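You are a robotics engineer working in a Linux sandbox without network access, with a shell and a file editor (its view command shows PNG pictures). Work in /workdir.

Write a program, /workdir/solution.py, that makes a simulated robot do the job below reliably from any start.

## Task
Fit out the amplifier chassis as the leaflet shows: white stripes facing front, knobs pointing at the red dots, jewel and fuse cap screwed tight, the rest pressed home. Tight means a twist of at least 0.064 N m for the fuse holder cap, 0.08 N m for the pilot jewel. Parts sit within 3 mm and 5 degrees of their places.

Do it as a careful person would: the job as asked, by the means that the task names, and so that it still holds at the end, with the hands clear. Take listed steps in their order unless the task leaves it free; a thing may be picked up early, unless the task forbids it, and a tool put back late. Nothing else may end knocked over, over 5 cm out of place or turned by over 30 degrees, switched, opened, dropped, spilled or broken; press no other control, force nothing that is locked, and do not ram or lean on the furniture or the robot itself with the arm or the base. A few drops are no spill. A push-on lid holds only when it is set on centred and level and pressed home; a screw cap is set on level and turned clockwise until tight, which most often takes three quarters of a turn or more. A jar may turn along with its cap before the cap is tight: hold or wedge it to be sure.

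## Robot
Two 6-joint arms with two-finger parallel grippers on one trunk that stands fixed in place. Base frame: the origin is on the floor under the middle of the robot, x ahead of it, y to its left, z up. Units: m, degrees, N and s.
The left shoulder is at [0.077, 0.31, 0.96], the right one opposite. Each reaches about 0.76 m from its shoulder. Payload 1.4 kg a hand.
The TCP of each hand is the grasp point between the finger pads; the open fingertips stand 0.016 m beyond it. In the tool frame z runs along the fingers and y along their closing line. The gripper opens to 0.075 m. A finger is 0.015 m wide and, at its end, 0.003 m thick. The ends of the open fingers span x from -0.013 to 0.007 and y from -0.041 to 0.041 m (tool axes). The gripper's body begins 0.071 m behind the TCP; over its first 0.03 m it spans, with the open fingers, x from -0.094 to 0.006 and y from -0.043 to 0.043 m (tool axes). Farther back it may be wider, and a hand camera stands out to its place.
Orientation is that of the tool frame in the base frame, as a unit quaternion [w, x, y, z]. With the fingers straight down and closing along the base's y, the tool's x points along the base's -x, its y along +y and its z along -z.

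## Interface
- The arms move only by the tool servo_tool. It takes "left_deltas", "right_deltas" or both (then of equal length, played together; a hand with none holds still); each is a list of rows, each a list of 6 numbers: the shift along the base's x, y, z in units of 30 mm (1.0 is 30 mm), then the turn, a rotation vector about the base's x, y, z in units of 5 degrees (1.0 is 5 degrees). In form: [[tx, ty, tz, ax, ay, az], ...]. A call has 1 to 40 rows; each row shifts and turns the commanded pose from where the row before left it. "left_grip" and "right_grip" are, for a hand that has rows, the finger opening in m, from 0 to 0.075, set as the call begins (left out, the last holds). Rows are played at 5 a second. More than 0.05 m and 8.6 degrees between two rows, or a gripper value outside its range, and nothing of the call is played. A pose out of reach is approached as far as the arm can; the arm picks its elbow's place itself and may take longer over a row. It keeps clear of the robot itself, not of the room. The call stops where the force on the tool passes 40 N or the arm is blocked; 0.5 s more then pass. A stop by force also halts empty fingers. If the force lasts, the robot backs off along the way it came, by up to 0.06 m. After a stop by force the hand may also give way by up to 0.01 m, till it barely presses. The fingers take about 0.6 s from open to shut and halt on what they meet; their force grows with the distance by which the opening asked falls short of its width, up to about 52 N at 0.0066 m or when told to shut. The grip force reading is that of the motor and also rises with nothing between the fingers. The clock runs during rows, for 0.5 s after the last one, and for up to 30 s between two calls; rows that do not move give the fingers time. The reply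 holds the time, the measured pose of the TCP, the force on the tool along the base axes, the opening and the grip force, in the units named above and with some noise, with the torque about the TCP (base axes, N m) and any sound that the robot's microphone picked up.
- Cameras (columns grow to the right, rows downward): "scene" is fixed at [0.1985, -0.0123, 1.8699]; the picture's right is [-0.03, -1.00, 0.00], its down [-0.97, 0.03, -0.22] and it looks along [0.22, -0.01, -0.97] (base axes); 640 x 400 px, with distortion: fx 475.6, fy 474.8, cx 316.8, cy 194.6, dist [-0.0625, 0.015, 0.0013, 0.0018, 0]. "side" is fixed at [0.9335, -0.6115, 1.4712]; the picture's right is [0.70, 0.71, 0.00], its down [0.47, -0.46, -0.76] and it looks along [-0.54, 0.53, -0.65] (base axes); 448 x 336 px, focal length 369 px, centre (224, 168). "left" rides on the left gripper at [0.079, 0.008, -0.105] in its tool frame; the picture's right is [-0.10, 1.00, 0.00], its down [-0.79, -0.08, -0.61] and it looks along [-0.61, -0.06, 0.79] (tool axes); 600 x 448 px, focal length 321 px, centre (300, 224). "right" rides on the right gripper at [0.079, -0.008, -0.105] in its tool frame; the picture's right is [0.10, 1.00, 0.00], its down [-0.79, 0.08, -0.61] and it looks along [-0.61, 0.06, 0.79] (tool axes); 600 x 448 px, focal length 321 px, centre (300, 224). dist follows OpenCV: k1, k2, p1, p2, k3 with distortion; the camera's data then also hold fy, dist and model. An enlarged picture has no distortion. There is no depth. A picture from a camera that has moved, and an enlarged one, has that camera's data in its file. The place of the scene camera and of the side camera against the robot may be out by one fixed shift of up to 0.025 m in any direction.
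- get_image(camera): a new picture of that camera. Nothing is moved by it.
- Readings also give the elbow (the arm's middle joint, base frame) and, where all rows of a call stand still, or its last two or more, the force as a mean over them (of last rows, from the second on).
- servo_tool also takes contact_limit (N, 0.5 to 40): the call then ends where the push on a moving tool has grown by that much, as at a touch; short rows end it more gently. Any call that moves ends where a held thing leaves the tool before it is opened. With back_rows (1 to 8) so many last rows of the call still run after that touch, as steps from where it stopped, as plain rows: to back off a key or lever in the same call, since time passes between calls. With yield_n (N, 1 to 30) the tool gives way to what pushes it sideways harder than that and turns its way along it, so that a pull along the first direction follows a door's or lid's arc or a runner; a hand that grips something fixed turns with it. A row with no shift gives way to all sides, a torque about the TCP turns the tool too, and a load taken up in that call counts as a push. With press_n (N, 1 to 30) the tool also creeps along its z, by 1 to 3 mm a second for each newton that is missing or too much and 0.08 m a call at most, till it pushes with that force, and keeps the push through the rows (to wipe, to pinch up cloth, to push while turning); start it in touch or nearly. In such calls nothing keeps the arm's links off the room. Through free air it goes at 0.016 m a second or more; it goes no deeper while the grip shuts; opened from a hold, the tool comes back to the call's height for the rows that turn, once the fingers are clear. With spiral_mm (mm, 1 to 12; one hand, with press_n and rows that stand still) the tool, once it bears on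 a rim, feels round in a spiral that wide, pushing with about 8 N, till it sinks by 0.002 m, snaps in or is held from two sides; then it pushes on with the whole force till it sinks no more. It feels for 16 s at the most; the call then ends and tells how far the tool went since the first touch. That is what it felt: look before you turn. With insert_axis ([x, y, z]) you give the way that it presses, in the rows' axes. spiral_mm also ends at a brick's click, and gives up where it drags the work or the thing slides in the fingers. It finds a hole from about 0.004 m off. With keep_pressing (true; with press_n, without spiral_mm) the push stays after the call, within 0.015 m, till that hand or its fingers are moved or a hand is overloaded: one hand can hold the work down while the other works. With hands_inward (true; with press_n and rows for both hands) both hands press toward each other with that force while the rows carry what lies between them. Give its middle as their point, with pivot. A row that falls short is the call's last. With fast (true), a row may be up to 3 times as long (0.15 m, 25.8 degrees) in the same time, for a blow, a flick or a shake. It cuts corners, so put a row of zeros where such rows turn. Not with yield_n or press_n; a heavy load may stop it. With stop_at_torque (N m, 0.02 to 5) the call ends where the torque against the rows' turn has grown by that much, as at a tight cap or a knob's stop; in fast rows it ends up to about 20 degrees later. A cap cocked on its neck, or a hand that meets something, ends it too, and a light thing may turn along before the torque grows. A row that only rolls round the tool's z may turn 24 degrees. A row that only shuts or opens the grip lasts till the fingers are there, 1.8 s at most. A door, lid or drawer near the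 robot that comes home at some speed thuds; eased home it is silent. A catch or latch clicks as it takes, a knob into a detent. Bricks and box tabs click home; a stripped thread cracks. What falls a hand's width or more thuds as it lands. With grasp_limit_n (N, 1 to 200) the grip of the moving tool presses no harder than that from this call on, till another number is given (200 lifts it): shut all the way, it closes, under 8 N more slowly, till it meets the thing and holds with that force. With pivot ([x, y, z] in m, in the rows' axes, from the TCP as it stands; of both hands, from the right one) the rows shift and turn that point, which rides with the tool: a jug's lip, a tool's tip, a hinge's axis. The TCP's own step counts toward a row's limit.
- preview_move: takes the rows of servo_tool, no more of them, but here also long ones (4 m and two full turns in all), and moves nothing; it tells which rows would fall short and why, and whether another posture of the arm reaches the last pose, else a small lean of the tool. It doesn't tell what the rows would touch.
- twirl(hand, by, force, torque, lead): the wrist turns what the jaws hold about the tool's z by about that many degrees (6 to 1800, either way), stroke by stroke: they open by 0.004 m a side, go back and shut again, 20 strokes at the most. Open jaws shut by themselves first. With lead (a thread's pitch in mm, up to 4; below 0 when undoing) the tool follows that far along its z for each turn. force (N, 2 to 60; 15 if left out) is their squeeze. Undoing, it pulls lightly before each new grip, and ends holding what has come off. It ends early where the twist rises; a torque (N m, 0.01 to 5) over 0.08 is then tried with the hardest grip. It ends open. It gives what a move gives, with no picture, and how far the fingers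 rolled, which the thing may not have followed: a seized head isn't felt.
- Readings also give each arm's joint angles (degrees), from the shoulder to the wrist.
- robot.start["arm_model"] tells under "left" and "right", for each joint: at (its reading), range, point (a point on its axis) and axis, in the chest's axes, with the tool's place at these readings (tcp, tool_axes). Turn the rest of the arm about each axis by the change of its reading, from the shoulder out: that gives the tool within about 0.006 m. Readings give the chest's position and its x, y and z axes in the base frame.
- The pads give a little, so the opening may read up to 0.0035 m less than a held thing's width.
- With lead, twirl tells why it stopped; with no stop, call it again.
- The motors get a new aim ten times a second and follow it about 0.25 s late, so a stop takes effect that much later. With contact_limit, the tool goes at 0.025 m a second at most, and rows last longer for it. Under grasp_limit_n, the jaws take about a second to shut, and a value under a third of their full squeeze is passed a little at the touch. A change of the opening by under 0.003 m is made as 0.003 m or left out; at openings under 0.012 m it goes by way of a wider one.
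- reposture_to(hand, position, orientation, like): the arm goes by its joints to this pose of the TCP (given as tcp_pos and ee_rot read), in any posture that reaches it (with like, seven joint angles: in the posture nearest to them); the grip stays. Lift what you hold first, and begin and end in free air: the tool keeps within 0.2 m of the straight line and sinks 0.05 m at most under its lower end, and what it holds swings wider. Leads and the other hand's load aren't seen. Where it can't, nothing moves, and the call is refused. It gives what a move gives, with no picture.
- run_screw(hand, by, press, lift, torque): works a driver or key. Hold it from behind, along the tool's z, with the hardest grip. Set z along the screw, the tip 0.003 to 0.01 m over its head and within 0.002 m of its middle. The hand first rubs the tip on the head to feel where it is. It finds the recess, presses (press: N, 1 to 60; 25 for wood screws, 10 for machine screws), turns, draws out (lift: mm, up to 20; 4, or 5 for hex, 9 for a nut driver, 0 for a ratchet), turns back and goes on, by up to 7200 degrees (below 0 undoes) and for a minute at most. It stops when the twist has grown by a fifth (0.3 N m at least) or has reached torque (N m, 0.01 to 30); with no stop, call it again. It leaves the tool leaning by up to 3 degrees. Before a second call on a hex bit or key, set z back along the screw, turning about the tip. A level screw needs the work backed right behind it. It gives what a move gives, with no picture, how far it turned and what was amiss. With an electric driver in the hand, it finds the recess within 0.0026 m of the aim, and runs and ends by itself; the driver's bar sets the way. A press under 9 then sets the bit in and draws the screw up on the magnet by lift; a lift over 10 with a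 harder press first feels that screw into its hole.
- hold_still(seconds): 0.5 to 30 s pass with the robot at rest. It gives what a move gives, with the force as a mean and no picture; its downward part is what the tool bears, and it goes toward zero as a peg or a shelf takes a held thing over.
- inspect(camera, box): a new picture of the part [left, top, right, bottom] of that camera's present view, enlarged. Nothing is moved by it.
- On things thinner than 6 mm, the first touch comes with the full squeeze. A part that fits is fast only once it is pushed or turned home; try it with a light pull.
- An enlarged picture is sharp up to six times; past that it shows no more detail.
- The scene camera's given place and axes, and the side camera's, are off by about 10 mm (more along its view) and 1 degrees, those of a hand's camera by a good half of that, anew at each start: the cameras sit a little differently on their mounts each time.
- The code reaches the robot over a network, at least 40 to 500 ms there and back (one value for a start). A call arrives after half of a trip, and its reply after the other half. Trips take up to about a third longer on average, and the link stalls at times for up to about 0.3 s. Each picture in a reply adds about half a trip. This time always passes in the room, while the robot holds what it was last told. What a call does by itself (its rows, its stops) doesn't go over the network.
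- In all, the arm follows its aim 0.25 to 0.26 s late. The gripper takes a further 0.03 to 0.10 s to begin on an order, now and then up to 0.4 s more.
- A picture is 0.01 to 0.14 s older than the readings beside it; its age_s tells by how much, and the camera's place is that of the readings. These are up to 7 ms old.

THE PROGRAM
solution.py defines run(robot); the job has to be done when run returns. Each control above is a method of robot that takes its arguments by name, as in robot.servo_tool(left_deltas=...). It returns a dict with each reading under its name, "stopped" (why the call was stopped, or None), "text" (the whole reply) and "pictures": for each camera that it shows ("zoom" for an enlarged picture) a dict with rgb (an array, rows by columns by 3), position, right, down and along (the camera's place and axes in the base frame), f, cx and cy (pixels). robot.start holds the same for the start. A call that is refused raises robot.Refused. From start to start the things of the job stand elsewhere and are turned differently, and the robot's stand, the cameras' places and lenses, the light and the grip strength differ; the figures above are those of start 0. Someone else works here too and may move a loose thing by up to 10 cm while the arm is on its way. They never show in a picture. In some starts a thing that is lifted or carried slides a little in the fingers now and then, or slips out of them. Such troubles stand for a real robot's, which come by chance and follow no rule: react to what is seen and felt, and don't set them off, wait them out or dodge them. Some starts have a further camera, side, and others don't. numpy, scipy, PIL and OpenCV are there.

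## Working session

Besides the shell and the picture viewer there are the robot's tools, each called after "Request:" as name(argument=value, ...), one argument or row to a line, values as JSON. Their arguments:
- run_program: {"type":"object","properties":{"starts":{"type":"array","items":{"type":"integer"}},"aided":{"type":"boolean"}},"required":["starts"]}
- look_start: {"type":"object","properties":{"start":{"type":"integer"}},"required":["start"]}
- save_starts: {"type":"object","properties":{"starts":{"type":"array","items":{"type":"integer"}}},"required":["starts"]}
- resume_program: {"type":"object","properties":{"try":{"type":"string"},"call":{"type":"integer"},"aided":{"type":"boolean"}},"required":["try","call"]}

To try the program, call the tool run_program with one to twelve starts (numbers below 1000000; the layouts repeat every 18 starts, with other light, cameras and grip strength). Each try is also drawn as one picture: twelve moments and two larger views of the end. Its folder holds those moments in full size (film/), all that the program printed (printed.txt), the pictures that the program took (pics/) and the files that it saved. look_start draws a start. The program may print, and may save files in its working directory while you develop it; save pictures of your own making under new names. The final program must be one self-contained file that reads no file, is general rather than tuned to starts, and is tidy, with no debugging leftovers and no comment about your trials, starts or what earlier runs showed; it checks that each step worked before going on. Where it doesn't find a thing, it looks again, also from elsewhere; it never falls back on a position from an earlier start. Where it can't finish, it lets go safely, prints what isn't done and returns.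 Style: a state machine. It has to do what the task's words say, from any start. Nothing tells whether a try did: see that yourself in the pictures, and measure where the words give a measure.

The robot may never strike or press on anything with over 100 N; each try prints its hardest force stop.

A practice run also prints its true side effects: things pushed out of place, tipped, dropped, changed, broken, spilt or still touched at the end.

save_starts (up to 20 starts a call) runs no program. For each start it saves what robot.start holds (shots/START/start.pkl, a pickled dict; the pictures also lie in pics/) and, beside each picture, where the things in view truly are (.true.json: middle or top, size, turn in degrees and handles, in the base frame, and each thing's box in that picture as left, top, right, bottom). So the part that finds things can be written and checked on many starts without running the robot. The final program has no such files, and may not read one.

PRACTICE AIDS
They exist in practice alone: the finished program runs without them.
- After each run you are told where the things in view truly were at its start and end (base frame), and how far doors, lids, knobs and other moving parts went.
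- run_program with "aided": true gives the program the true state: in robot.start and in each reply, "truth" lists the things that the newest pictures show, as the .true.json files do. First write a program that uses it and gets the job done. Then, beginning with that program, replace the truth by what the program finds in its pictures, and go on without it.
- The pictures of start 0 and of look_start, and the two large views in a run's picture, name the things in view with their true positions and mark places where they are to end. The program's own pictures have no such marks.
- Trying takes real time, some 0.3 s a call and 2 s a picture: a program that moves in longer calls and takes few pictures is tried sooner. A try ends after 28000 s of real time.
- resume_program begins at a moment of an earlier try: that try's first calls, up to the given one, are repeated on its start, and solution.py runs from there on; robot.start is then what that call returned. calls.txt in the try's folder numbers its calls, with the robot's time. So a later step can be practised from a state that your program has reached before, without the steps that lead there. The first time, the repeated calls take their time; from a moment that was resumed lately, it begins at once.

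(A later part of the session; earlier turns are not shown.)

```bash
cd /workdir; cat src/70_job.py
```

```text
# ---------------------------------------------------------------------------------------------
# The job
# ---------------------------------------------------------------------------------------------

TOLERANCE = 2.8 * DEG
THREAD = 1120 * DEG  # a little more than it takes; the rest is lost as the part slips in the fingers
PATIENCE = 200  # steps for one socket


class Job:
    """The state machine: each state is a method that does one step, checks it and returns the next state."""

    def __init__(self, robot):
        self.robot, self.lettering, self.bench = robot, Lettering(), Bench()
        self.scene, self.arms = FixedCamera(robot, "scene"), [Arm(robot, side) for side in SIDES]
        self.grasps = {kind: Grasps.of(kind) for kind in COUNTS}
        self.setbacks = (Trouble, robot.Refused, ValueError, LookupError, cv2.error)  # the last: a search with nothing to go on
        self.calibrated = False
        self.plan = None  # how the next part is to be held, where it is to go, and whether that is its socket
        self.hold = None  # set while fingers are at a part
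        self.unseen = None  # places that are yet to be searched for a lost part

    @property
    def socket(self):
        """The socket that is next in the leaflet."""
        return next((socket for socket in self.bench.sockets if not socket.done), None)

    def run(self):
        state, socket, steps = self.calibrate, None, 0
        while self.socket and steps < PATIENCE:
            steps, socket = steps + 1 if self.socket is socket else 0, self.socket
            trace(f"== {state.__name__} {socket.kind.name} #{self.robot.n} t={self.robot.t:.0f}")  #DEV
            try:
                state = state()
            except self.setbacks as trouble:  #DEV
                trace(f"!! {type(trouble).__name__} {trouble} #{self.robot.n}", "" if isinstance(trouble, Trouble) else __import__("traceback").format_exc())  #DEV
                state, steps = self.recover, steps + 3  #DEV
            except self.setbacks:
                state, steps = self.recover, steps + 3
        self.finish()

    # Moving and looking

    def other(self, arm):
        return self.arms[1 - self.arms.index(arm)]

    def obstacles(self, arm):
        return self.bench.solids() + self.other(arm).solids()

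    def park(self, arm):
        if not arm.parked:
            arm.move(arm.rest, self.obstacles(arm))
            arm.regain()

    def park_both(self):
        """Parks both arms; if one is in the other's way, that one goes first."""
        for arm in self.arms:
            with suppress(Trouble):
                self.park(arm)
        for arm in self.arms:
            self.park(arm)

    def reach(self, arm, tool, opening):
        """Brings the fingers to a little way before a pose."""
        self.park(self.other(arm))
        arm.move(arm.model.motor_angles(tool @ shift(z=-STANDOFF)), self.obstacles(arm), opening=opening)

    def vantage(self, arms, points, toward, distances=(.2, .36)):
        """Takes one of these arms to where its camera sees the points, if possible from the direction `toward`."""
        target, solids, options = points.mean(0), self.bench.solids(), []
        for arm in arms:
            q, eyes = arm.outlooks(target, distances, solids + self.other(arm).solids(.07), count=12000)
            costs = length(unit(eyes - target) - toward) ** 2 + .08 * np.abs(q - arm.q).max(1)
            balls = self.other(arm).balls(self.other(arm).q)
            for index in np.argsort(costs)[:60]:
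                options.append((costs[index] + 1.5 * hidden(points, eyes[index], solids, balls).mean(), arm, q[index]))
        for _, arm, q in sorted(options, key=lambda option: option[0])[:20:4]:
            with suppress(Trouble):
                arm.move(q, self.obstacles(arm))
                return arm
        raise Trouble("no place to look from")

    def take_bearings(self, arm):
        """Corrects an arm's model by the lettering, as far as its camera sees that."""
        view = arm.camera.shoot(self.lettering.points)
        before = arm.tool  #DEV
        arm.sight(view, self.lettering.refine(view, (.005, .02), False))
        trace(f"  bearings {arm.side} {len(arm.model.sightings)}", (gap(before, arm.tool) / np.repeat([MM, DEG], 3)).round(1))  #DEV

    def picture(self, camera, view):
        balls = [carry_balls(arm.tool, np.vstack([finger_balls(arm.width), KNUCKLES])) if arm.camera is camera
                 else arm.balls(arm.q) for arm in self.arms]
        return Picture(view, camera.white, np.vstack(balls))

    def close_up(self, camera, kind, pose):
        return self.picture(camera, camera.shoot(np.vstack([solid.corners(.012) for solid in kind.solids(pose)])))

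    def study(self, part, camera):
        """Fits a loose part anew with one more close picture; tells where that one alone has it, if anywhere."""
        kind, picture = part.kind, self.close_up(camera, part.kind, part.pose)
        part.pictures = part.pictures[-1:] + [picture]
        match = self.bench.refit(part, part.pictures)
        record("refit", kind, part.pose, match, part.pictures)  #DEV
        seen = fit(kind, match.pose, np.diag([1.5 * MM] * 3 + [1.5 * DEG] * 3), [picture], self.bench.solids(part), rounds=3)
        record("seen", kind, match.pose, seen, [picture])  #DEV
        if plausible(seen):
            part.pose = match.pose
            return seen.pose
        if seen.share > .4:
            self.bench.doubt(part)
        return part.pose

    def study_held(self, *observers):
        """Corrects the hold by what the camera of that hand, and perhaps that of the other, shows of the part.

        If that agrees poorly, the part may have slid down between the fingers, and is sought lower too.
        """
        hold, kind, solids = self.hold, self.hold.part.kind, self.bench.solids(self.hold.part)
        hold.centre()
        spread = np.diag([3 * MM, .6 * MM, 3 * MM, 1.5 * DEG, 5 * DEG, 1.5 * DEG]) @ np.kron(np.eye(2), hold.arm.tool[:3, :3].T)
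        if kind is KNOB:
            spread = np.vstack([spread, np.r_[0, 0, 0, 3 * DEG * hold.pose[:3, 2]]])
        options = []
        for slid in (0, HOVER / 2, HOVER):
            pictures = [self.close_up(arm.camera, kind, shift(z=-slid) @ hold.pose) for arm in (hold.arm, *observers)]
            match = fit(kind, shift(z=-slid) @ hold.pose, spread, pictures, solids, colour=30, rounds=5)
            record("held", kind, hold.pose, match, pictures, spread=spread, tool=hold.arm.tool, solids=solids)  #DEV
            options.append((match.edges - .04 * bool(slid), match, pictures))
            if options[0][0] > .16 or self.socket.holds(hold.pose):
                break
        _, match, pictures = max(options, key=lambda option: option[0])
        if sharp(match):
            hold.tool = invert(match.pose) @ hold.arm.tool
            if kind is SHIELD and not self.socket.holds(match.pose) and wrong_way_round(match.pose, pictures, solids):
                hold.tool = invert(kind.flipped(match.pose)) @ hold.arm.tool
                raise Trouble("the shield is held upside down")

    def release(self):
        self.hold.let_go(self.bench.solids(self.hold.part))
        self.hold = None

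    def grip_in_socket(self, angle, force=200):
        """Takes hold of the part in the socket to turn it by an angle; tells how much of that one stroke does."""
        part = self.socket.part
        hold, stroke = plan_stroke(self.arms, self.grasps[part.kind], part, angle, self.bench)
        trace(f"  stroke {stroke / DEG:.0f} of {angle / DEG:.0f} {hold.arm.side} slant {np.degrees(np.arccos(-hold.tool[2, 2])):.0f}", (hold.tool[:3, 3] / MM).round())  #DEV
        self.reach(hold.arm, part.pose @ hold.tool, hold.opening(part.pose, self.bench.solids(part)))
        self.hold = hold
        hold.close_in(part.pose, force)
        return stroke

    def calibrate_arm(self, arm):
        """Looks at the lettering from postures that differ as much as they can."""
        middle, visited = np.array([-.03, 0, 0]), []
        while len(arm.model.sightings) < 9:
            if len(visited) > 15:
                raise Trouble("a hand's camera does not find the chassis")
            count = len(arm.model.sightings)
            solids = [LEAFLET.moved(shift(x=-.02)), Solid.box((-300, -700, -58), (250, 700, 65 if count else 90))]
            q, eyes = arm.outlooks(middle, (.18, .36) if count else (.27, .36), solids, (12 * DEG, 24 * DEG) if count else (5 * DEG, 12 * DEG))
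            steepness = unit(eyes - middle)[:, 2]
            apart = np.array([length((q - other) * (1, 1, 1, 1, 1, .6)) for other in visited or [arm.rest]])
            if count:
                merits = np.minimum(apart.min(0), .05 + .3 * count) - .25 * apart[-1] - (steepness < .35)
            else:
                merits = np.minimum(apart.min(0), .4) + 2 * steepness - .2 * np.abs(q[:, 4:]).sum(1)
            visited.append(q[np.argmax(merits)])
            arm.move(visited[-1], solids)
            before = arm.tool  #DEV
            view = arm.camera.shoot(self.lettering.points) if count else arm.camera.take(arm.camera.whole.centre, 1.05)
            found = self.lettering.refine(view, (.015, .05)) if count else None
            arm.sight(view, found or self.lettering.locate(view, .3, np.arange(-8, 9, 4) * DEG, [.92, 1, 1.08], (.03, .1)))
            trace(f"  cal {arm.side} {len(arm.model.sightings)}", (visited[-1] / DEG).round(), (gap(before, arm.tool) / np.repeat([MM, DEG], 3)).round(1))  #DEV
        arm.move(arm.rest, solids)

    # The states

    def calibrate(self):
        """Ties the scene camera and both arms to the chassis."""
        for arm in self.arms:
            arm.follow([arm.rest])
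        if not self.scene.register(self.lettering):
            raise Trouble("the scene camera does not find the chassis")
        base = self.scene.robot_base()
        for arm in self.arms:
            arm.model = ArmModel(base @ arm.origin, arm.model.nominal_mount)
            self.calibrate_arm(arm)
            base[:3, 3] += (arm.model.base - arm.model.nominal_base)[:3, 3]
        self.calibrated = True
        return self.survey

    def survey(self):
        """Sees from above where the loose parts are now."""
        self.park_both()
        view = self.scene.map(TRAY, (-.3, -.62), (.16, .62), 1000)
        drift = self.lettering.drift(view)
        if drift is not None:
            self.scene.pose, view = invert(drift) @ self.scene.pose, view.at(invert(drift) @ view.pose)
            for known in (self.bench, *(arm.model for arm in self.arms)):
                known.reframe(invert(drift))
        picture = self.picture(self.scene, view)
        self.bench.find_trays(picture)
        self.bench.update(picture)
        self.bench.find_clutter(picture)
        return self.inspect if self.socket.part else self.choose

    def choose(self):
        """Plans how to bring a part to the socket."""
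        kind = self.socket.kind
        for part in self.bench.loose(kind):
            if part.pose is not None and not part.pictures and self.study(part, self.scene) is None:
                return self.survey
        parts = [part for part in self.bench.loose(kind) if part.pose is not None]
        if not parts or any(part.handled for part in self.bench.lost(kind)):
            return self.look_around
        for part in parts:
            if self.socket.holds(part.pose):
                self.socket.take(part, part.pose)
                return self.inspect
        self.plan = plan_carry(self.arms, self.grasps[kind], parts, self.socket, self.bench)
        return self.pick if self.plan else self.drag

    def look_around(self):
        """Seeks a lost part with a hand's camera, first in the places that the scene camera does not see."""
        if self.unseen is None or not len(self.unseen):
            first, self.unseen = self.unseen is None, self.bench.places()
            self.bench.ghosts = self.bench.ghosts if first else []
            view = self.scene.outline()
            blind = hidden(self.unseen, view.eye, self.bench.solids()) | ~view.shows(self.scene.raw_pixels(self.unseen), 8)
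            self.unseen = self.unseen[blind] if first and blind.any() else self.unseen
        near = length(self.unseen[:, None] - self.unseen) < .09
        near = near[np.argmax(near.sum(1))]
        points, self.unseen = self.unseen[near], self.unseen[~near]
        self.park_both()
        arm = self.vantage(self.arms, points, UP, (.25, .42))
        picture = self.picture(arm.camera, arm.camera.take(arm.camera.whole.centre, 1.05))
        view = picture.view
        self.unseen = self.unseen[~view.shows(view.project(self.unseen), 40) | (length(self.unseen - view.eye) > .45)
                                  | hidden(self.unseen, view.eye, self.bench.solids(), picture.balls)]
        for part in self.bench.lost(self.socket.kind):
            match = self.bench.search(part, picture)
            record("search", part.kind, None, match, [picture])  #DEV
            if match:
                part.moved(match.pose)
                self.study(part, arm.camera)
        return self.choose

    def drag(self):
        """Pulls a part that the fingers can't get round out into the open, if a closer look shows no other way."""
        kind = self.socket.kind
        part = next(part for part in self.bench.loose(kind) if part.pose is not None)
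        if len(part.pictures) < 2:
            self.study(part, self.vantage(self.arms, kind.middle(part.pose)[None] + UP * 1.2 * kind.radius, UP).camera)
            return self.choose
        plan = plan_drag(self.arms, self.grasps[kind], part, self.bench)
        if not plan:
            self.bench.doubt(part)
            return self.survey
        arm, tool, pull = plan
        self.reach(arm, tool, 0)
        try:
            slack = arm.approach(tool, tool[:3, 2], (.036, .023, .011, 0))
            arm.settle(tool)
            arm.glide(shift(*pull) @ tool, .03, slack)
        finally:
            part.moved(None)
            arm.glide(arm.tool @ shift(z=-STANDOFF))
        return self.survey

    def pick(self):
        """Takes the part up, if a look from the hand shows it to be where the plan has it."""
        hold, _, direct = self.plan
        arm, part, planned = hold.arm, hold.part, hold.part.pose
        opening = hold.opening(planned, self.bench.solids(part))
        self.reach(arm, planned @ hold.tool, opening)
        pose = self.study(part, arm.camera)
        if pose is None:
            return self.survey
        change = gap(planned @ hold.tool, part.pose @ hold.tool)
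        if length(change[:3]) > 5 * MM or length(change[3:]) > 7 * DEG:
            return self.choose
        self.hold = hold
        part.moved(part.pose)
        hold.close_in(pose)
        x, _, z = (invert(pose @ hold.tool) @ arm.tool)[:3, 3]
        hold.tool = hold.tool @ shift(x, 0, z)
        part.taken_from, part.pose, part.failures, self.unseen = part.pose, None, [], None
        if not hold.lift(LIFT):
            part.moved(part.taken_from)
            raise Trouble("the part stayed behind")
        return self.seat if direct else self.put_down

    def put_down(self):
        """Sets the part down, to take it anew."""
        hold, target = self.hold, self.plan[1]
        rim = lowered(hold.part.kind, target, self.bench.floors)
        hold.carry_to(shift(z=LIFT) @ target, self.obstacles(hold.arm))
        hold.part.moved(target)
        if rim[2, 3] > target[2, 3] + 3 * MM:
            hold.feel(rim, OFFSETS[0])
            hold.sink(target)
        else:
            hold.arm.approach(target @ hold.tool, -UP, (.02, .011, .004, 0, -.002))
        self.release()
        return self.survey

    def seat(self):
        """Puts the part into its socket, under the eye of the other hand."""
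        hold, socket, seat = self.hold, self.socket, self.plan[1]
        arm, hover = hold.arm, shift(z=socket.rim - socket.free + HOVER)
        hold.carry_to(hover @ seat, self.obstacles(arm))
        side = unit(arm.tool[:3, 1] * (1, 1, 0))
        side *= np.sign(side @ (self.other(arm).model.base - seat)[:3, 3])
        points = carry(hold.pose, [(0, 0, z) for z in np.linspace(0, socket.kind.length, 6)])
        observer = self.vantage([self.other(arm)], points, unit(side + .45 * UP), (.22, .42))
        self.take_bearings(observer)
        for offsets in OFFSETS:
            self.study_held(observer)
            seat = plan_release(hold, socket, self.bench.solids())
            if seat is None:
                raise Trouble("the part can't go in as it is held")
            arm.move(hold.angles(hover @ seat), self.obstacles(arm), hold.load)
            hold.feel(shift(z=socket.rim - socket.free) @ seat, offsets)
            trace("  felt", (hold.pose[:3, 3] - seat[:3, 3] * (1, 1, 0)).round(4) / MM)  #DEV
            if hold.pose[2, 3] < socket.rim + MM and np.hypot(*(hold.pose - seat)[:2, 3]) < 5 * MM:
                hold.sink(seat)
            self.study_held(observer)
            if socket.holds(hold.pose):
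                break
            if not hold.lift(socket.rim + HOVER - hold.pose[2, 3]):
                return self.leave
        else:
            raise Trouble("the part does not go in")
        socket.take(hold.part, hold.pose)
        aligned = socket.kind is not KNOB or abs(heading(hold.pose)) < 8 * DEG
        if socket.kind in (*STRIPES, *THREADED, FUSE) or hold.slant > 60 * DEG or not aligned:
            self.release()
        return self.inspect if socket.kind in STRIPES else self.screw if socket.kind in THREADED else self.fasten

    def leave(self):
        """Lets go of a part that is stuck at the socket or has slipped out there, to see what became of it."""
        self.socket.take(self.hold.part, self.hold.pose)
        self.hold.part.failures.append(self.hold.arm.tool)
        self.release()
        return self.survey

    def inspect(self):
        """Looks from the front how the part sits in its socket."""
        socket, part, kind = self.socket, self.socket.part, self.socket.kind
        points = carry(socket.pose(socket.home), [(-kind.radius - MM, 0, z) for z in np.linspace(.012, min(kind.length, .035), 3)])
        arm = self.vantage(self.arms, points, unit(np.array([-1, 0, 2 if kind is KNOB else .7])))
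        self.take_bearings(arm)
        picture, solids = self.close_up(arm.camera, kind, part.pose), self.bench.solids(part)
        spread = np.diag([.3 * MM, .3 * MM, 2.5 * MM, 1.5 * DEG, 1.5 * DEG, 8 * DEG if kind is KNOB else 0])
        spread[3:5, :3] = np.cross(spread[3:5, 3:], UP * kind.length / 2)  # it tilts about its foot
        match = fit(kind, part.pose, spread, [picture], solids, colour=30, rounds=5)
        record("seated", kind, part.pose, match, [picture], solids=solids)  #DEV
        if part.failures:
            on_rim = socket.pose(socket.rim) @ turn(2, heading(part.pose))
            on_rim = fit(kind, on_rim, np.diag([4 * MM, 4 * MM, MM, DEG, DEG, 0]), [picture], solids, colour=30, rounds=5)
            record("on rim", kind, part.pose, on_rim, [picture], solids=solids)  #DEV
            match = on_rim if on_rim.edges > match.edges + .04 else match
        if len(part.failures) > (3 if sharp(match) and socket.holds(match.pose) else 0):
            socket.part, socket.fast, part.failures = None, False, []
            part.moved(match.pose if sharp(match) else None)
            return self.survey
        angle = heading(match.pose) if kind is KNOB else 0
        if kind in STRIPES:
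            stripe = stripe_turn(kind, match.pose, picture, solids)
            angle = 140 * DEG if stripe is None else wrap(heading(match.pose) + stripe)
        trace(f"  angle {angle / DEG:.1f}")  #DEV
        part.pose = socket.pose((match.pose[2, 3] + socket.home) / 2) @ turn(2, angle)
        socket.fast &= match.pose[2, 3] < socket.home + (1.5 if kind in THREADED else 2.2) * MM
        socket.angle, last = angle, socket.angle
        if socket.fast and (abs(angle) < TOLERANCE or kind is not CAPACITOR or abs(angle - last) < .5 * DEG):
            return self.tick_off
        return self.screw if kind in THREADED else self.fasten

    def fasten(self):
        """Turns the part to face the right way or, if it was seen to need little of that, also presses it home."""
        socket, part = self.socket, self.socket.part
        angle = -heading(part.pose) if socket.kind in KEYED else 0
        stroke = angle if self.hold else self.grip_in_socket(angle)
        self.hold.twist(stroke)
        if socket.kind is KNOB and abs(angle - stroke) < DEG:
            self.study_held()  # so thin a part may have rolled between the fingers
            part.pose = part.pose @ turn(2, heading(self.hold.pose) - heading(part.pose))
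            angle = stroke = -heading(part.pose)
            trace(f"  knob off {angle / DEG:.1f}")  #DEV
            self.hold.twist(stroke)
        if socket.kind is FUSE:
            self.hold.press([12])
            socket.fast = True
        elif not socket.fast and abs(angle) < 8 * DEG and abs(angle - stroke) < DEG:
            socket.fast = self.hold.press() or self.hold.stays_put()
            if not socket.fast:
                part.failures.append(self.hold.arm.tool)
        self.release()
        return self.tick_off if socket.fast and socket.kind not in (*KEYED, FUSE) else self.inspect

    def screw(self):
        """Turns the part clockwise, stroke by stroke, down its whole thread and on till it stands the twist."""
        socket, pose = self.socket, self.socket.part.pose
        stroke = self.grip_in_socket(-THREAD, SCREW_GRIP)
        hold, at, tries = self.hold, 0, 0
        while not socket.fast and tries < 4:
            if at or socket.screwed >= THREAD:
                hold.arm.grip(hold.opening(pose, self.bench.solids(hold.part)))
                hold.swing(pose, at, 0)
                hold.arm.grip(0, SCREW_GRIP)
            if not hold.gripping:
                raise Trouble("the fingers missed the part")
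            if socket.screwed < THREAD:
                at = max(stroke, socket.screwed - THREAD - DEG)
                hold.swing(pose, 0, at, 2)
                socket.screwed -= at
            else:
                socket.fast, tries = hold.resists(pose, stroke), tries + 1
                at = stroke / 2 + wrap(heading(hold.pose) - heading(pose) - stroke / 2)
            trace(f"    screwed {socket.screwed / DEG:.0f} M", hold.arm.reply[hold.arm.side + "_wrist_torque"], (hold.pose[:3, 3] - pose[:3, 3]).round(4) / MM)  #DEV
        if not socket.fast:
            hold.part.failures.append(hold.arm.tool)
        self.release()
        return self.inspect

    def tick_off(self):
        self.socket.done, self.bench.ghosts, self.unseen = True, [], None
        return self.survey

    def recover(self):
        """Gets the hands clear after a step has gone wrong; a part that is still held is put down."""
        hold = self.hold
        if not self.calibrated:
            return self.calibrate
        if hold:
            with suppress(Trouble):
                self.park(self.other(hold.arm))
        if hold and hold.part.pose is None:
            socket = self.socket
            x, y, z = socket.kind.middle(hold.pose) - UP * socket.kind.length / 2
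            over = np.hypot(x - socket.x, y - socket.y) < .02
            if hold.loaded and (hold.lift(max(.025, over * (socket.rim + HOVER - z))) or not over):
                target = plan_release(hold, None, self.bench.solids())
                self.plan = hold, hold.part.taken_from if target is None else target, False
                return self.put_down
            if over:
                return self.leave
        if hold:
            self.release()
        for arm in self.arms:
            if not arm.route(arm.rest, self.obstacles(arm)):
                arm.glide(shift(z=.03) @ arm.tool)
        return self.survey

    def finish(self):
        """Leaves the hands empty and clear, and tells what is not done."""
        state = self.recover
        for _ in range(6):
            try:
                state = state()
                if state not in (self.recover, self.put_down, self.leave):
                    self.park_both()
                    break
            except self.setbacks:
                state = self.recover
        if self.hold:
            with suppress(self.setbacks):
                self.hold.arm.play([np.r_[-.01 * UP, 0, 0, 0]] * 40, contact_limit=8)
            with suppress(self.setbacks):
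                self.release()
        undone = [socket.kind.name for socket in self.bench.sockets if not socket.done or abs(socket.angle) > 5 * DEG]
        print("Not done: " + ", ".join(undone) if undone else "The chassis is fitted out.")


def run(robot):
    Job(robot).run()
```

```bash
cd /workdir; cat src/55_bench.py; cat dev/as1.py
```

```text
# ---------------------------------------------------------------------------------------------
# The bench: where everything is
# ---------------------------------------------------------------------------------------------

# Where a part's foot is when it stands in a hole of the left or the right tray, in that tray's frame.
TRAY_HOLES = {
    RECTIFIER: [(0, x, y, 5) for x in (94, 14) for y in (-45, 45)],
    POWER: [(0, x, y, 5) for x in (94, 14) for y in (-45, 45)],
    CAPACITOR: [(0, x, y, 6) for x in (94, 14) for y in (-45, 45)],
    PREAMP: [(0, -75.5, y, 10) for y in (-60, 0, 60)],
    FUSE: [(1, -25.4, 60, 5)],
    BULB: [(1, -25.4, -20, 7)],
}
COUNTS = {CAPACITOR: 1, RECTIFIER: 1, POWER: 2, SHIELD: 3, JEWEL: 1, KNOB: 3, CAP: 1, PREAMP: 3, BULB: 1, FUSE: 1}


@dataclass(eq=False)
class Part:
    """One part, with the close pictures that show it where it is and the tool poses that failed to take it.

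    It has no pose while it is carried or lost.
    """
    kind: Kind
    pose: np.ndarray = None
    taken_from: np.ndarray = None
    pictures: list = field(default_factory=list)
    failures: list = field(default_factory=list)

    @property
    def handled(self):
        return self.taken_from is not None

    def moved(self, pose):
        self.pose, self.pictures = pose, []


@dataclass(eq=False)
class Socket:
    """Where a part goes, and how high its foot is on the rim, surely inside, free to be let go, and home.

    It is `fast` once the part has snapped in or has been screwed tight, and `done` once that has been checked.
    `screwed` is how far the part has been screwed in, and `angle` how far it was last seen turned from its place.
    """
    kind: Kind
    x: float
    y: float
    rim: float
    inside: float
    free: float
    home: float
    part: Part = None
    fast: bool = False
    done: bool = False
    screwed: float = 0.0
    angle: float = 0.0

    def pose(self, height):
        return shift(self.x, self.y, height)

    def holds(self, pose):
        """Whether a part at that pose is in the socket."""
        return upright(pose) and pose[2, 3] < self.inside and np.hypot(*pose[:2, 3] - (self.x, self.y)) < 3 * MM

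    def take(self, part, pose):
        self.part, self.screwed, part.failures = part, 0.0, []
        part.moved(self.pose(self.home + MM) @ turn(2, heading(pose)))


def leaflet():
    """The sockets in the order of the leaflet."""
    steps = [
        (RECTIFIER, OCTAL_SOCKETS[:1], 12.5, 8, 2, 1),
        (POWER, OCTAL_SOCKETS[1:3], 12.5, 8, 2, 1),
        (PREAMP, NOVAL_SOCKETS, 9, 6, 3, 2),
        (SHIELD, NOVAL_SOCKETS, 56, 30, 3, 1),
        (BULB, [PILOT], 10, 6, 2, 1),
        (FUSE, [FUSE_HOLDER], 10, 3, -4, -12),
        (CAPACITOR, OCTAL_SOCKETS[3:], 12.5, 9, 2, 1),
        (JEWEL, [PILOT], 10, 7.8, 7, 4),
        (CAP, [FUSE_HOLDER], 10, 7.8, 7, 4),
        (KNOB, SHAFTS, 13.5, 9, 4, 3),
    ]
    return [Socket(kind, *MM * np.array([*place, *heights])) for kind, places, *heights in steps for place in places]


def plausible(match):
    """Whether a match is good enough to tell that a part is there."""
    return match.share > .3 and match.edges > .08 and match.edges + .3 * match.colours > .2


def sharp(match):
    """Whether a match is good enough to place a part that is known to be there."""
    return match.share > .15 and match.edges > .11


class Bench:
    def __init__(self):
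        self.trays = [shift(-.097, .305 * side, TABLE) for side in SIDES.values()]
        self.parts = [Part(kind) for kind, count in COUNTS.items() for _ in range(count)]
        self.sockets = leaflet()
        self.clutter = []
        self.ghosts = []  # kinds and poses of parts that a closer look did not bear out
        self.mistaken = False  # whether there is a new one of these
        self.first = None  # the first picture from above
        self.changed = None  # where the latest one differs from that, or shows nothing

    def loose(self, kind=None):
        """The parts, or those of one kind, that are in no socket."""
        seated = [socket.part for socket in self.sockets]
        return [part for part in self.parts if part not in seated and kind in (None, part.kind)]

    def lost(self, kind=None):
        """Those of them that have no pose; first the ones that have been in a hand."""
        return sorted((part for part in self.loose(kind) if part.pose is None), key=lambda part: not part.handled)

    @property
    def floors(self):
        return [Solid.box((-137.5, -92.5, 0), (137.5, 92.5, 16), tray) for tray in self.trays] + [PLATE]

    def part_solids(self, but=None):
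        parts = [part for part in self.parts if part is not but and part.pose is not None]
        return [solid for part in parts for solid in part.kind.solids(part.pose)]

    def solids(self, but=None):
        """Everything but one part."""
        return CHASSIS + self.floors[:2] + self.clutter + self.part_solids(but)

    def reframe(self, motion):
        """Takes what is not on the chassis over into another frame."""
        self.trays, self.ghosts = [motion @ tray for tray in self.trays], []
        for part in self.loose():
            part.moved(None if part.pose is None else motion @ part.pose)

    def find_trays(self, picture):
        for index, tray in enumerate(self.trays):
            for reach in (1, 10):
                spread = reach * np.diag([.005, .005, 0, 0, 0, .015])[[0, 1, 5]]
                match = fit(TRAY_KIND, tray, spread, [picture], CHASSIS, colour=30, rounds=6)
                if match.edges > .22:
                    self.trays[index] = match.pose
                    break

    def bare(self, picture):
        """A mask of where the picture shows the table, the trays or the top plate, if not a part still sought."""
        view = picture.view
        mask = np.zeros(picture.shown.shape, np.float32)
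        view.paint(mask, TABLE_TOP.top(), 1)
        for floor in self.floors:
            view.paint(mask, floor.corners(1.5 * MM), 0)
            view.paint(mask, floor.top(), 1)
        labels = [Solid.box((-137, -52, 16), (-118, 52, 16), tray) for tray in self.trays]
        sheets = [LEAFLET.moved(shift(y=y)) for y in (-.035, .035)]
        for solid in FITTINGS + sheets + labels + self.part_solids():
            view.paint(mask, solid.corners(MM), 0)
        for *centre, radius in picture.balls:
            if view.depth(centre) > .05:
                cv2.circle(mask, view.project(centre).astype(int), int((radius + 8 * MM) * view.focal / view.depth(centre)), 0, -1)
        return mask * picture.shown

    def find_clutter(self, picture):
        """Notes whatever else lies on the table, such as the plugs of the test leads, as low boxes."""
        mask = ((picture.ground < .2) & (self.bare(picture) > 0)).astype(np.uint8)
        for floor in self.floors:
            picture.view.paint(mask, floor.corners(8 * MM), 0)
        mask = cv2.morphologyEx(mask, cv2.MORPH_OPEN, np.ones((9, 9), np.uint8))
        self.clutter = []
        for outline in cv2.findContours(mask, cv2.RETR_EXTERNAL, cv2.CHAIN_APPROX_SIMPLE)[0]:
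            points = picture.view.on_level(outline[:, 0], TABLE + 5 * MM)[:, :2]
            middle, size, angle = cv2.minAreaRect(points.astype(np.float32))
            if min(size) < .02:
                self.clutter.append(Solid(shift(*middle, TABLE) @ turn(2, angle * DEG), np.r_[np.array(size) / 2, 9 * MM]))

    def search(self, part, picture, mask=1, hints=()):
        """The best match for a part whose pose is not known: in the picture, where a mask is set, or at a hinted pose."""
        kind, solids, mask = part.kind, self.solids(), self.bare(picture) * mask
        guesses = (guess for guess in candidates(kind, picture, mask, self.floors) if self.possible(part, guess))
        options = [fit_resting(kind, guess, [picture], solids, self.floors) for guess in (*hints, *islice(guesses, 5))]
        self.options = options  #DEV
        options = list(filter(plausible, options))
        for tray, *place in TRAY_HOLES.get(kind, ()):
            hole = self.trays[tray] @ shift(*MM * np.array(place))
            match = judge(kind, hole, [picture], solids, blur=MM)
            if match.share > .3 and match.colours > (-.4 if kind is FUSE else -.1):
                match = fit(kind, hole, freedom(kind, hole, .5 * MM, 0), [picture], solids, rounds=2)
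                if sharp(match) if kind is FUSE else plausible(match):  # a fuse has little colour of its own
                    match.score += .03
                    options = [other for other in options if length(other.pose[:2, 3] - hole[:2, 3]) > .015] + [match]
        return max((match for match in options if self.possible(part, match.pose)), key=lambda match: match.score, default=None)

    def possible(self, part, pose):
        """Whether a part has room to rest at a pose, and what has been seen so far leaves it open that it does."""
        kind, middle = part.kind, part.kind.middle(pose)
        core = carry_balls(pose, kind.balls * (1, 1, 1, .3))
        if middle[0] < TABLE_TOP.bounds()[0][0] or .88 < abs(pose[2, 2]) < .99 or clearance(core, FITTINGS + self.part_solids()) <= 0:
            return False
        if any(other is kind and upright(ghost) == upright(pose) and length(kind.middle(ghost) - middle) < kind.radius
               for other, ghost in self.ghosts):
            return False
        if not part.handled or length(kind.middle(part.taken_from) - middle) < kind.length / 2:
            return True
        first, middle = self.first, middle[None]
        return not first.read(1 - self.changed, middle[None]).any() or hidden(middle, first.view.eye, self.solids(), first.balls).any()

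    def update(self, picture):
        """Forgets the loose parts that the picture does not show where they were, and seeks all that are lost.

        After one part has been mistaken, it also reconsiders those that have not been seen from close up.
        """
        self.first = self.first or picture
        changes = cv2.GaussianBlur(picture.colours - self.first.colours, (0, 0), 1.5) * (1, 2, 2)
        self.changed = cv2.dilate(np.uint8((length(changes) > .17) | (picture.shown == 0)), np.ones((15, 15), np.uint8))
        hints = {part: [part.pose] for part in self.loose() if part.pose is not None}
        for part in hints:
            match = judge(part.kind, part.pose, [picture], self.solids(part), blur=MM)
            if match.share > .5 and (not plausible(match) or (self.mistaken and not part.pictures)):
                trace(f"  gone {part.kind.name} e{match.edges:.2f} c{match.colours:.2f} s{match.share:.2f}")  #DEV
                part.moved(None)
        self.mistaken = False
        for part in self.lost():
            match = self.search(part, picture, self.changed, hints.get(part, ())) if part in hints or part.handled else None
            match = match or self.search(part, picture)
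            part.moved(match and match.pose)
            record("search", part.kind, None, match, [picture])  #DEV

    def doubt(self, part):
        """Takes it that a part is not where it seemed to be."""
        self.ghosts.append((part.kind, part.pose))
        self.mistaken = True
        part.moved(None)

    def refit(self, part, pictures):
        """The match of a loose part near its pose, be it in a hole, on a socket or resting on a floor."""
        kind, pose, solids = part.kind, part.pose, self.solids(part)
        if upright(pose) and abs(lowered(kind, pose, self.floors)[2, 3] - pose[2, 3]) > 3 * MM:
            return fit(kind, pose, freedom(kind, pose, 1.5 * MM, 0), pictures, solids)
        return fit_resting(kind, pose, pictures, solids, self.floors)

    def places(self):
        """A grid of points where a loose part could lie."""
        points = np.stack(np.meshgrid(np.arange(-.26, .16, .02), np.arange(-.56, .57, .02), 0), -1).reshape(-1, 3)
        points[:, 2] = level(points, self.floors) + .012
        points = points[(points[:, 0] < .125) | (np.abs(points[:, 1]) > .2)]
        return points[clearance(np.c_[points, np.zeros(len(points))][:, None], FITTINGS) > 5 * MM]


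"first-survey regression on recorded maps"
from rec import *
import time
from multiprocessing import Pool
cv2.setNumThreads(1)
def one(run):
    try: R=load(run); r=[r for r in R if r['name']=='search'][0]; P=pictures(r)[0]
    except Exception as e: return []
    if not r['truths']: return []
    B=Bench(); B.find_trays(P); t0=time.process_time(); B.update(P); log=[]
    T=r['truths']
    for p in B.parts:
        k=p.kind; ts=[t for t in T if t['name']==k.name]
        if p.pose is None: log.append(f'{run} MISSING {k.name}'); continue
        if not ts: continue
        t=min(ts,key=lambda t:length(t['p']-k.middle(p.pose))); d=(k.middle(p.pose)-t['p'])*1e3; dt=np.degrees(np.arccos(p.pose[2,2]))-t['tilt']
        if (length(d)>6 or abs(dt)>12) and not (k is KNOB and length(d)>30 and len(ts)<3): log.append(f'{run} {k.name} at {(k.middle(p.pose)*1e3).round()} d={d.round()} dtilt={dt:.0f} (true {t["tilt"]})')
    return log+[time.process_time()-t0]
if __name__=='__main__':
    runs=[os.path.basename(p) for p in sorted(glob.glob('/workdir/runs/'+sys.argv[1]+'_*'))]
    O=[x for o in Pool(2).map(one,runs,1) for x in o]
    for x in O:
        if isinstance(x,str): print(x)
    ts=[x for x in O if not isinstance(x,str)]; print(len(ts),'maps, cpu',np.mean(ts))
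```

```bash
cd /workdir/dev; export OMP_NUM_THREADS=1 OPENBLAS_NUM_THREADS=1; timeout 560 python3 as1.py '035' 2>&1 | tail -30 | cut -c1-220
```

```text
035_start115 tube shield at [  53. -233.  -35.] d=[12. -7. -0.] dtilt=-1 (true 110)
035_start118 power tube at [ 64. 214. -24.] d=[-7. -3. 19.] dtilt=33 (true 92)
035_start122 can capacitor at [-103.  331.   -2.] d=[-2. -6. 10.] dtilt=0 (true 0)
035_start122 power tube at [-105.  241.    2.] d=[-3. -6. 10.] dtilt=0 (true 0)
035_start122 preamp tube at [-192.  289.  -14.] d=[-1. -3.  6.] dtilt=0 (true 0)
12 maps, cpu 30.40020074766666
```

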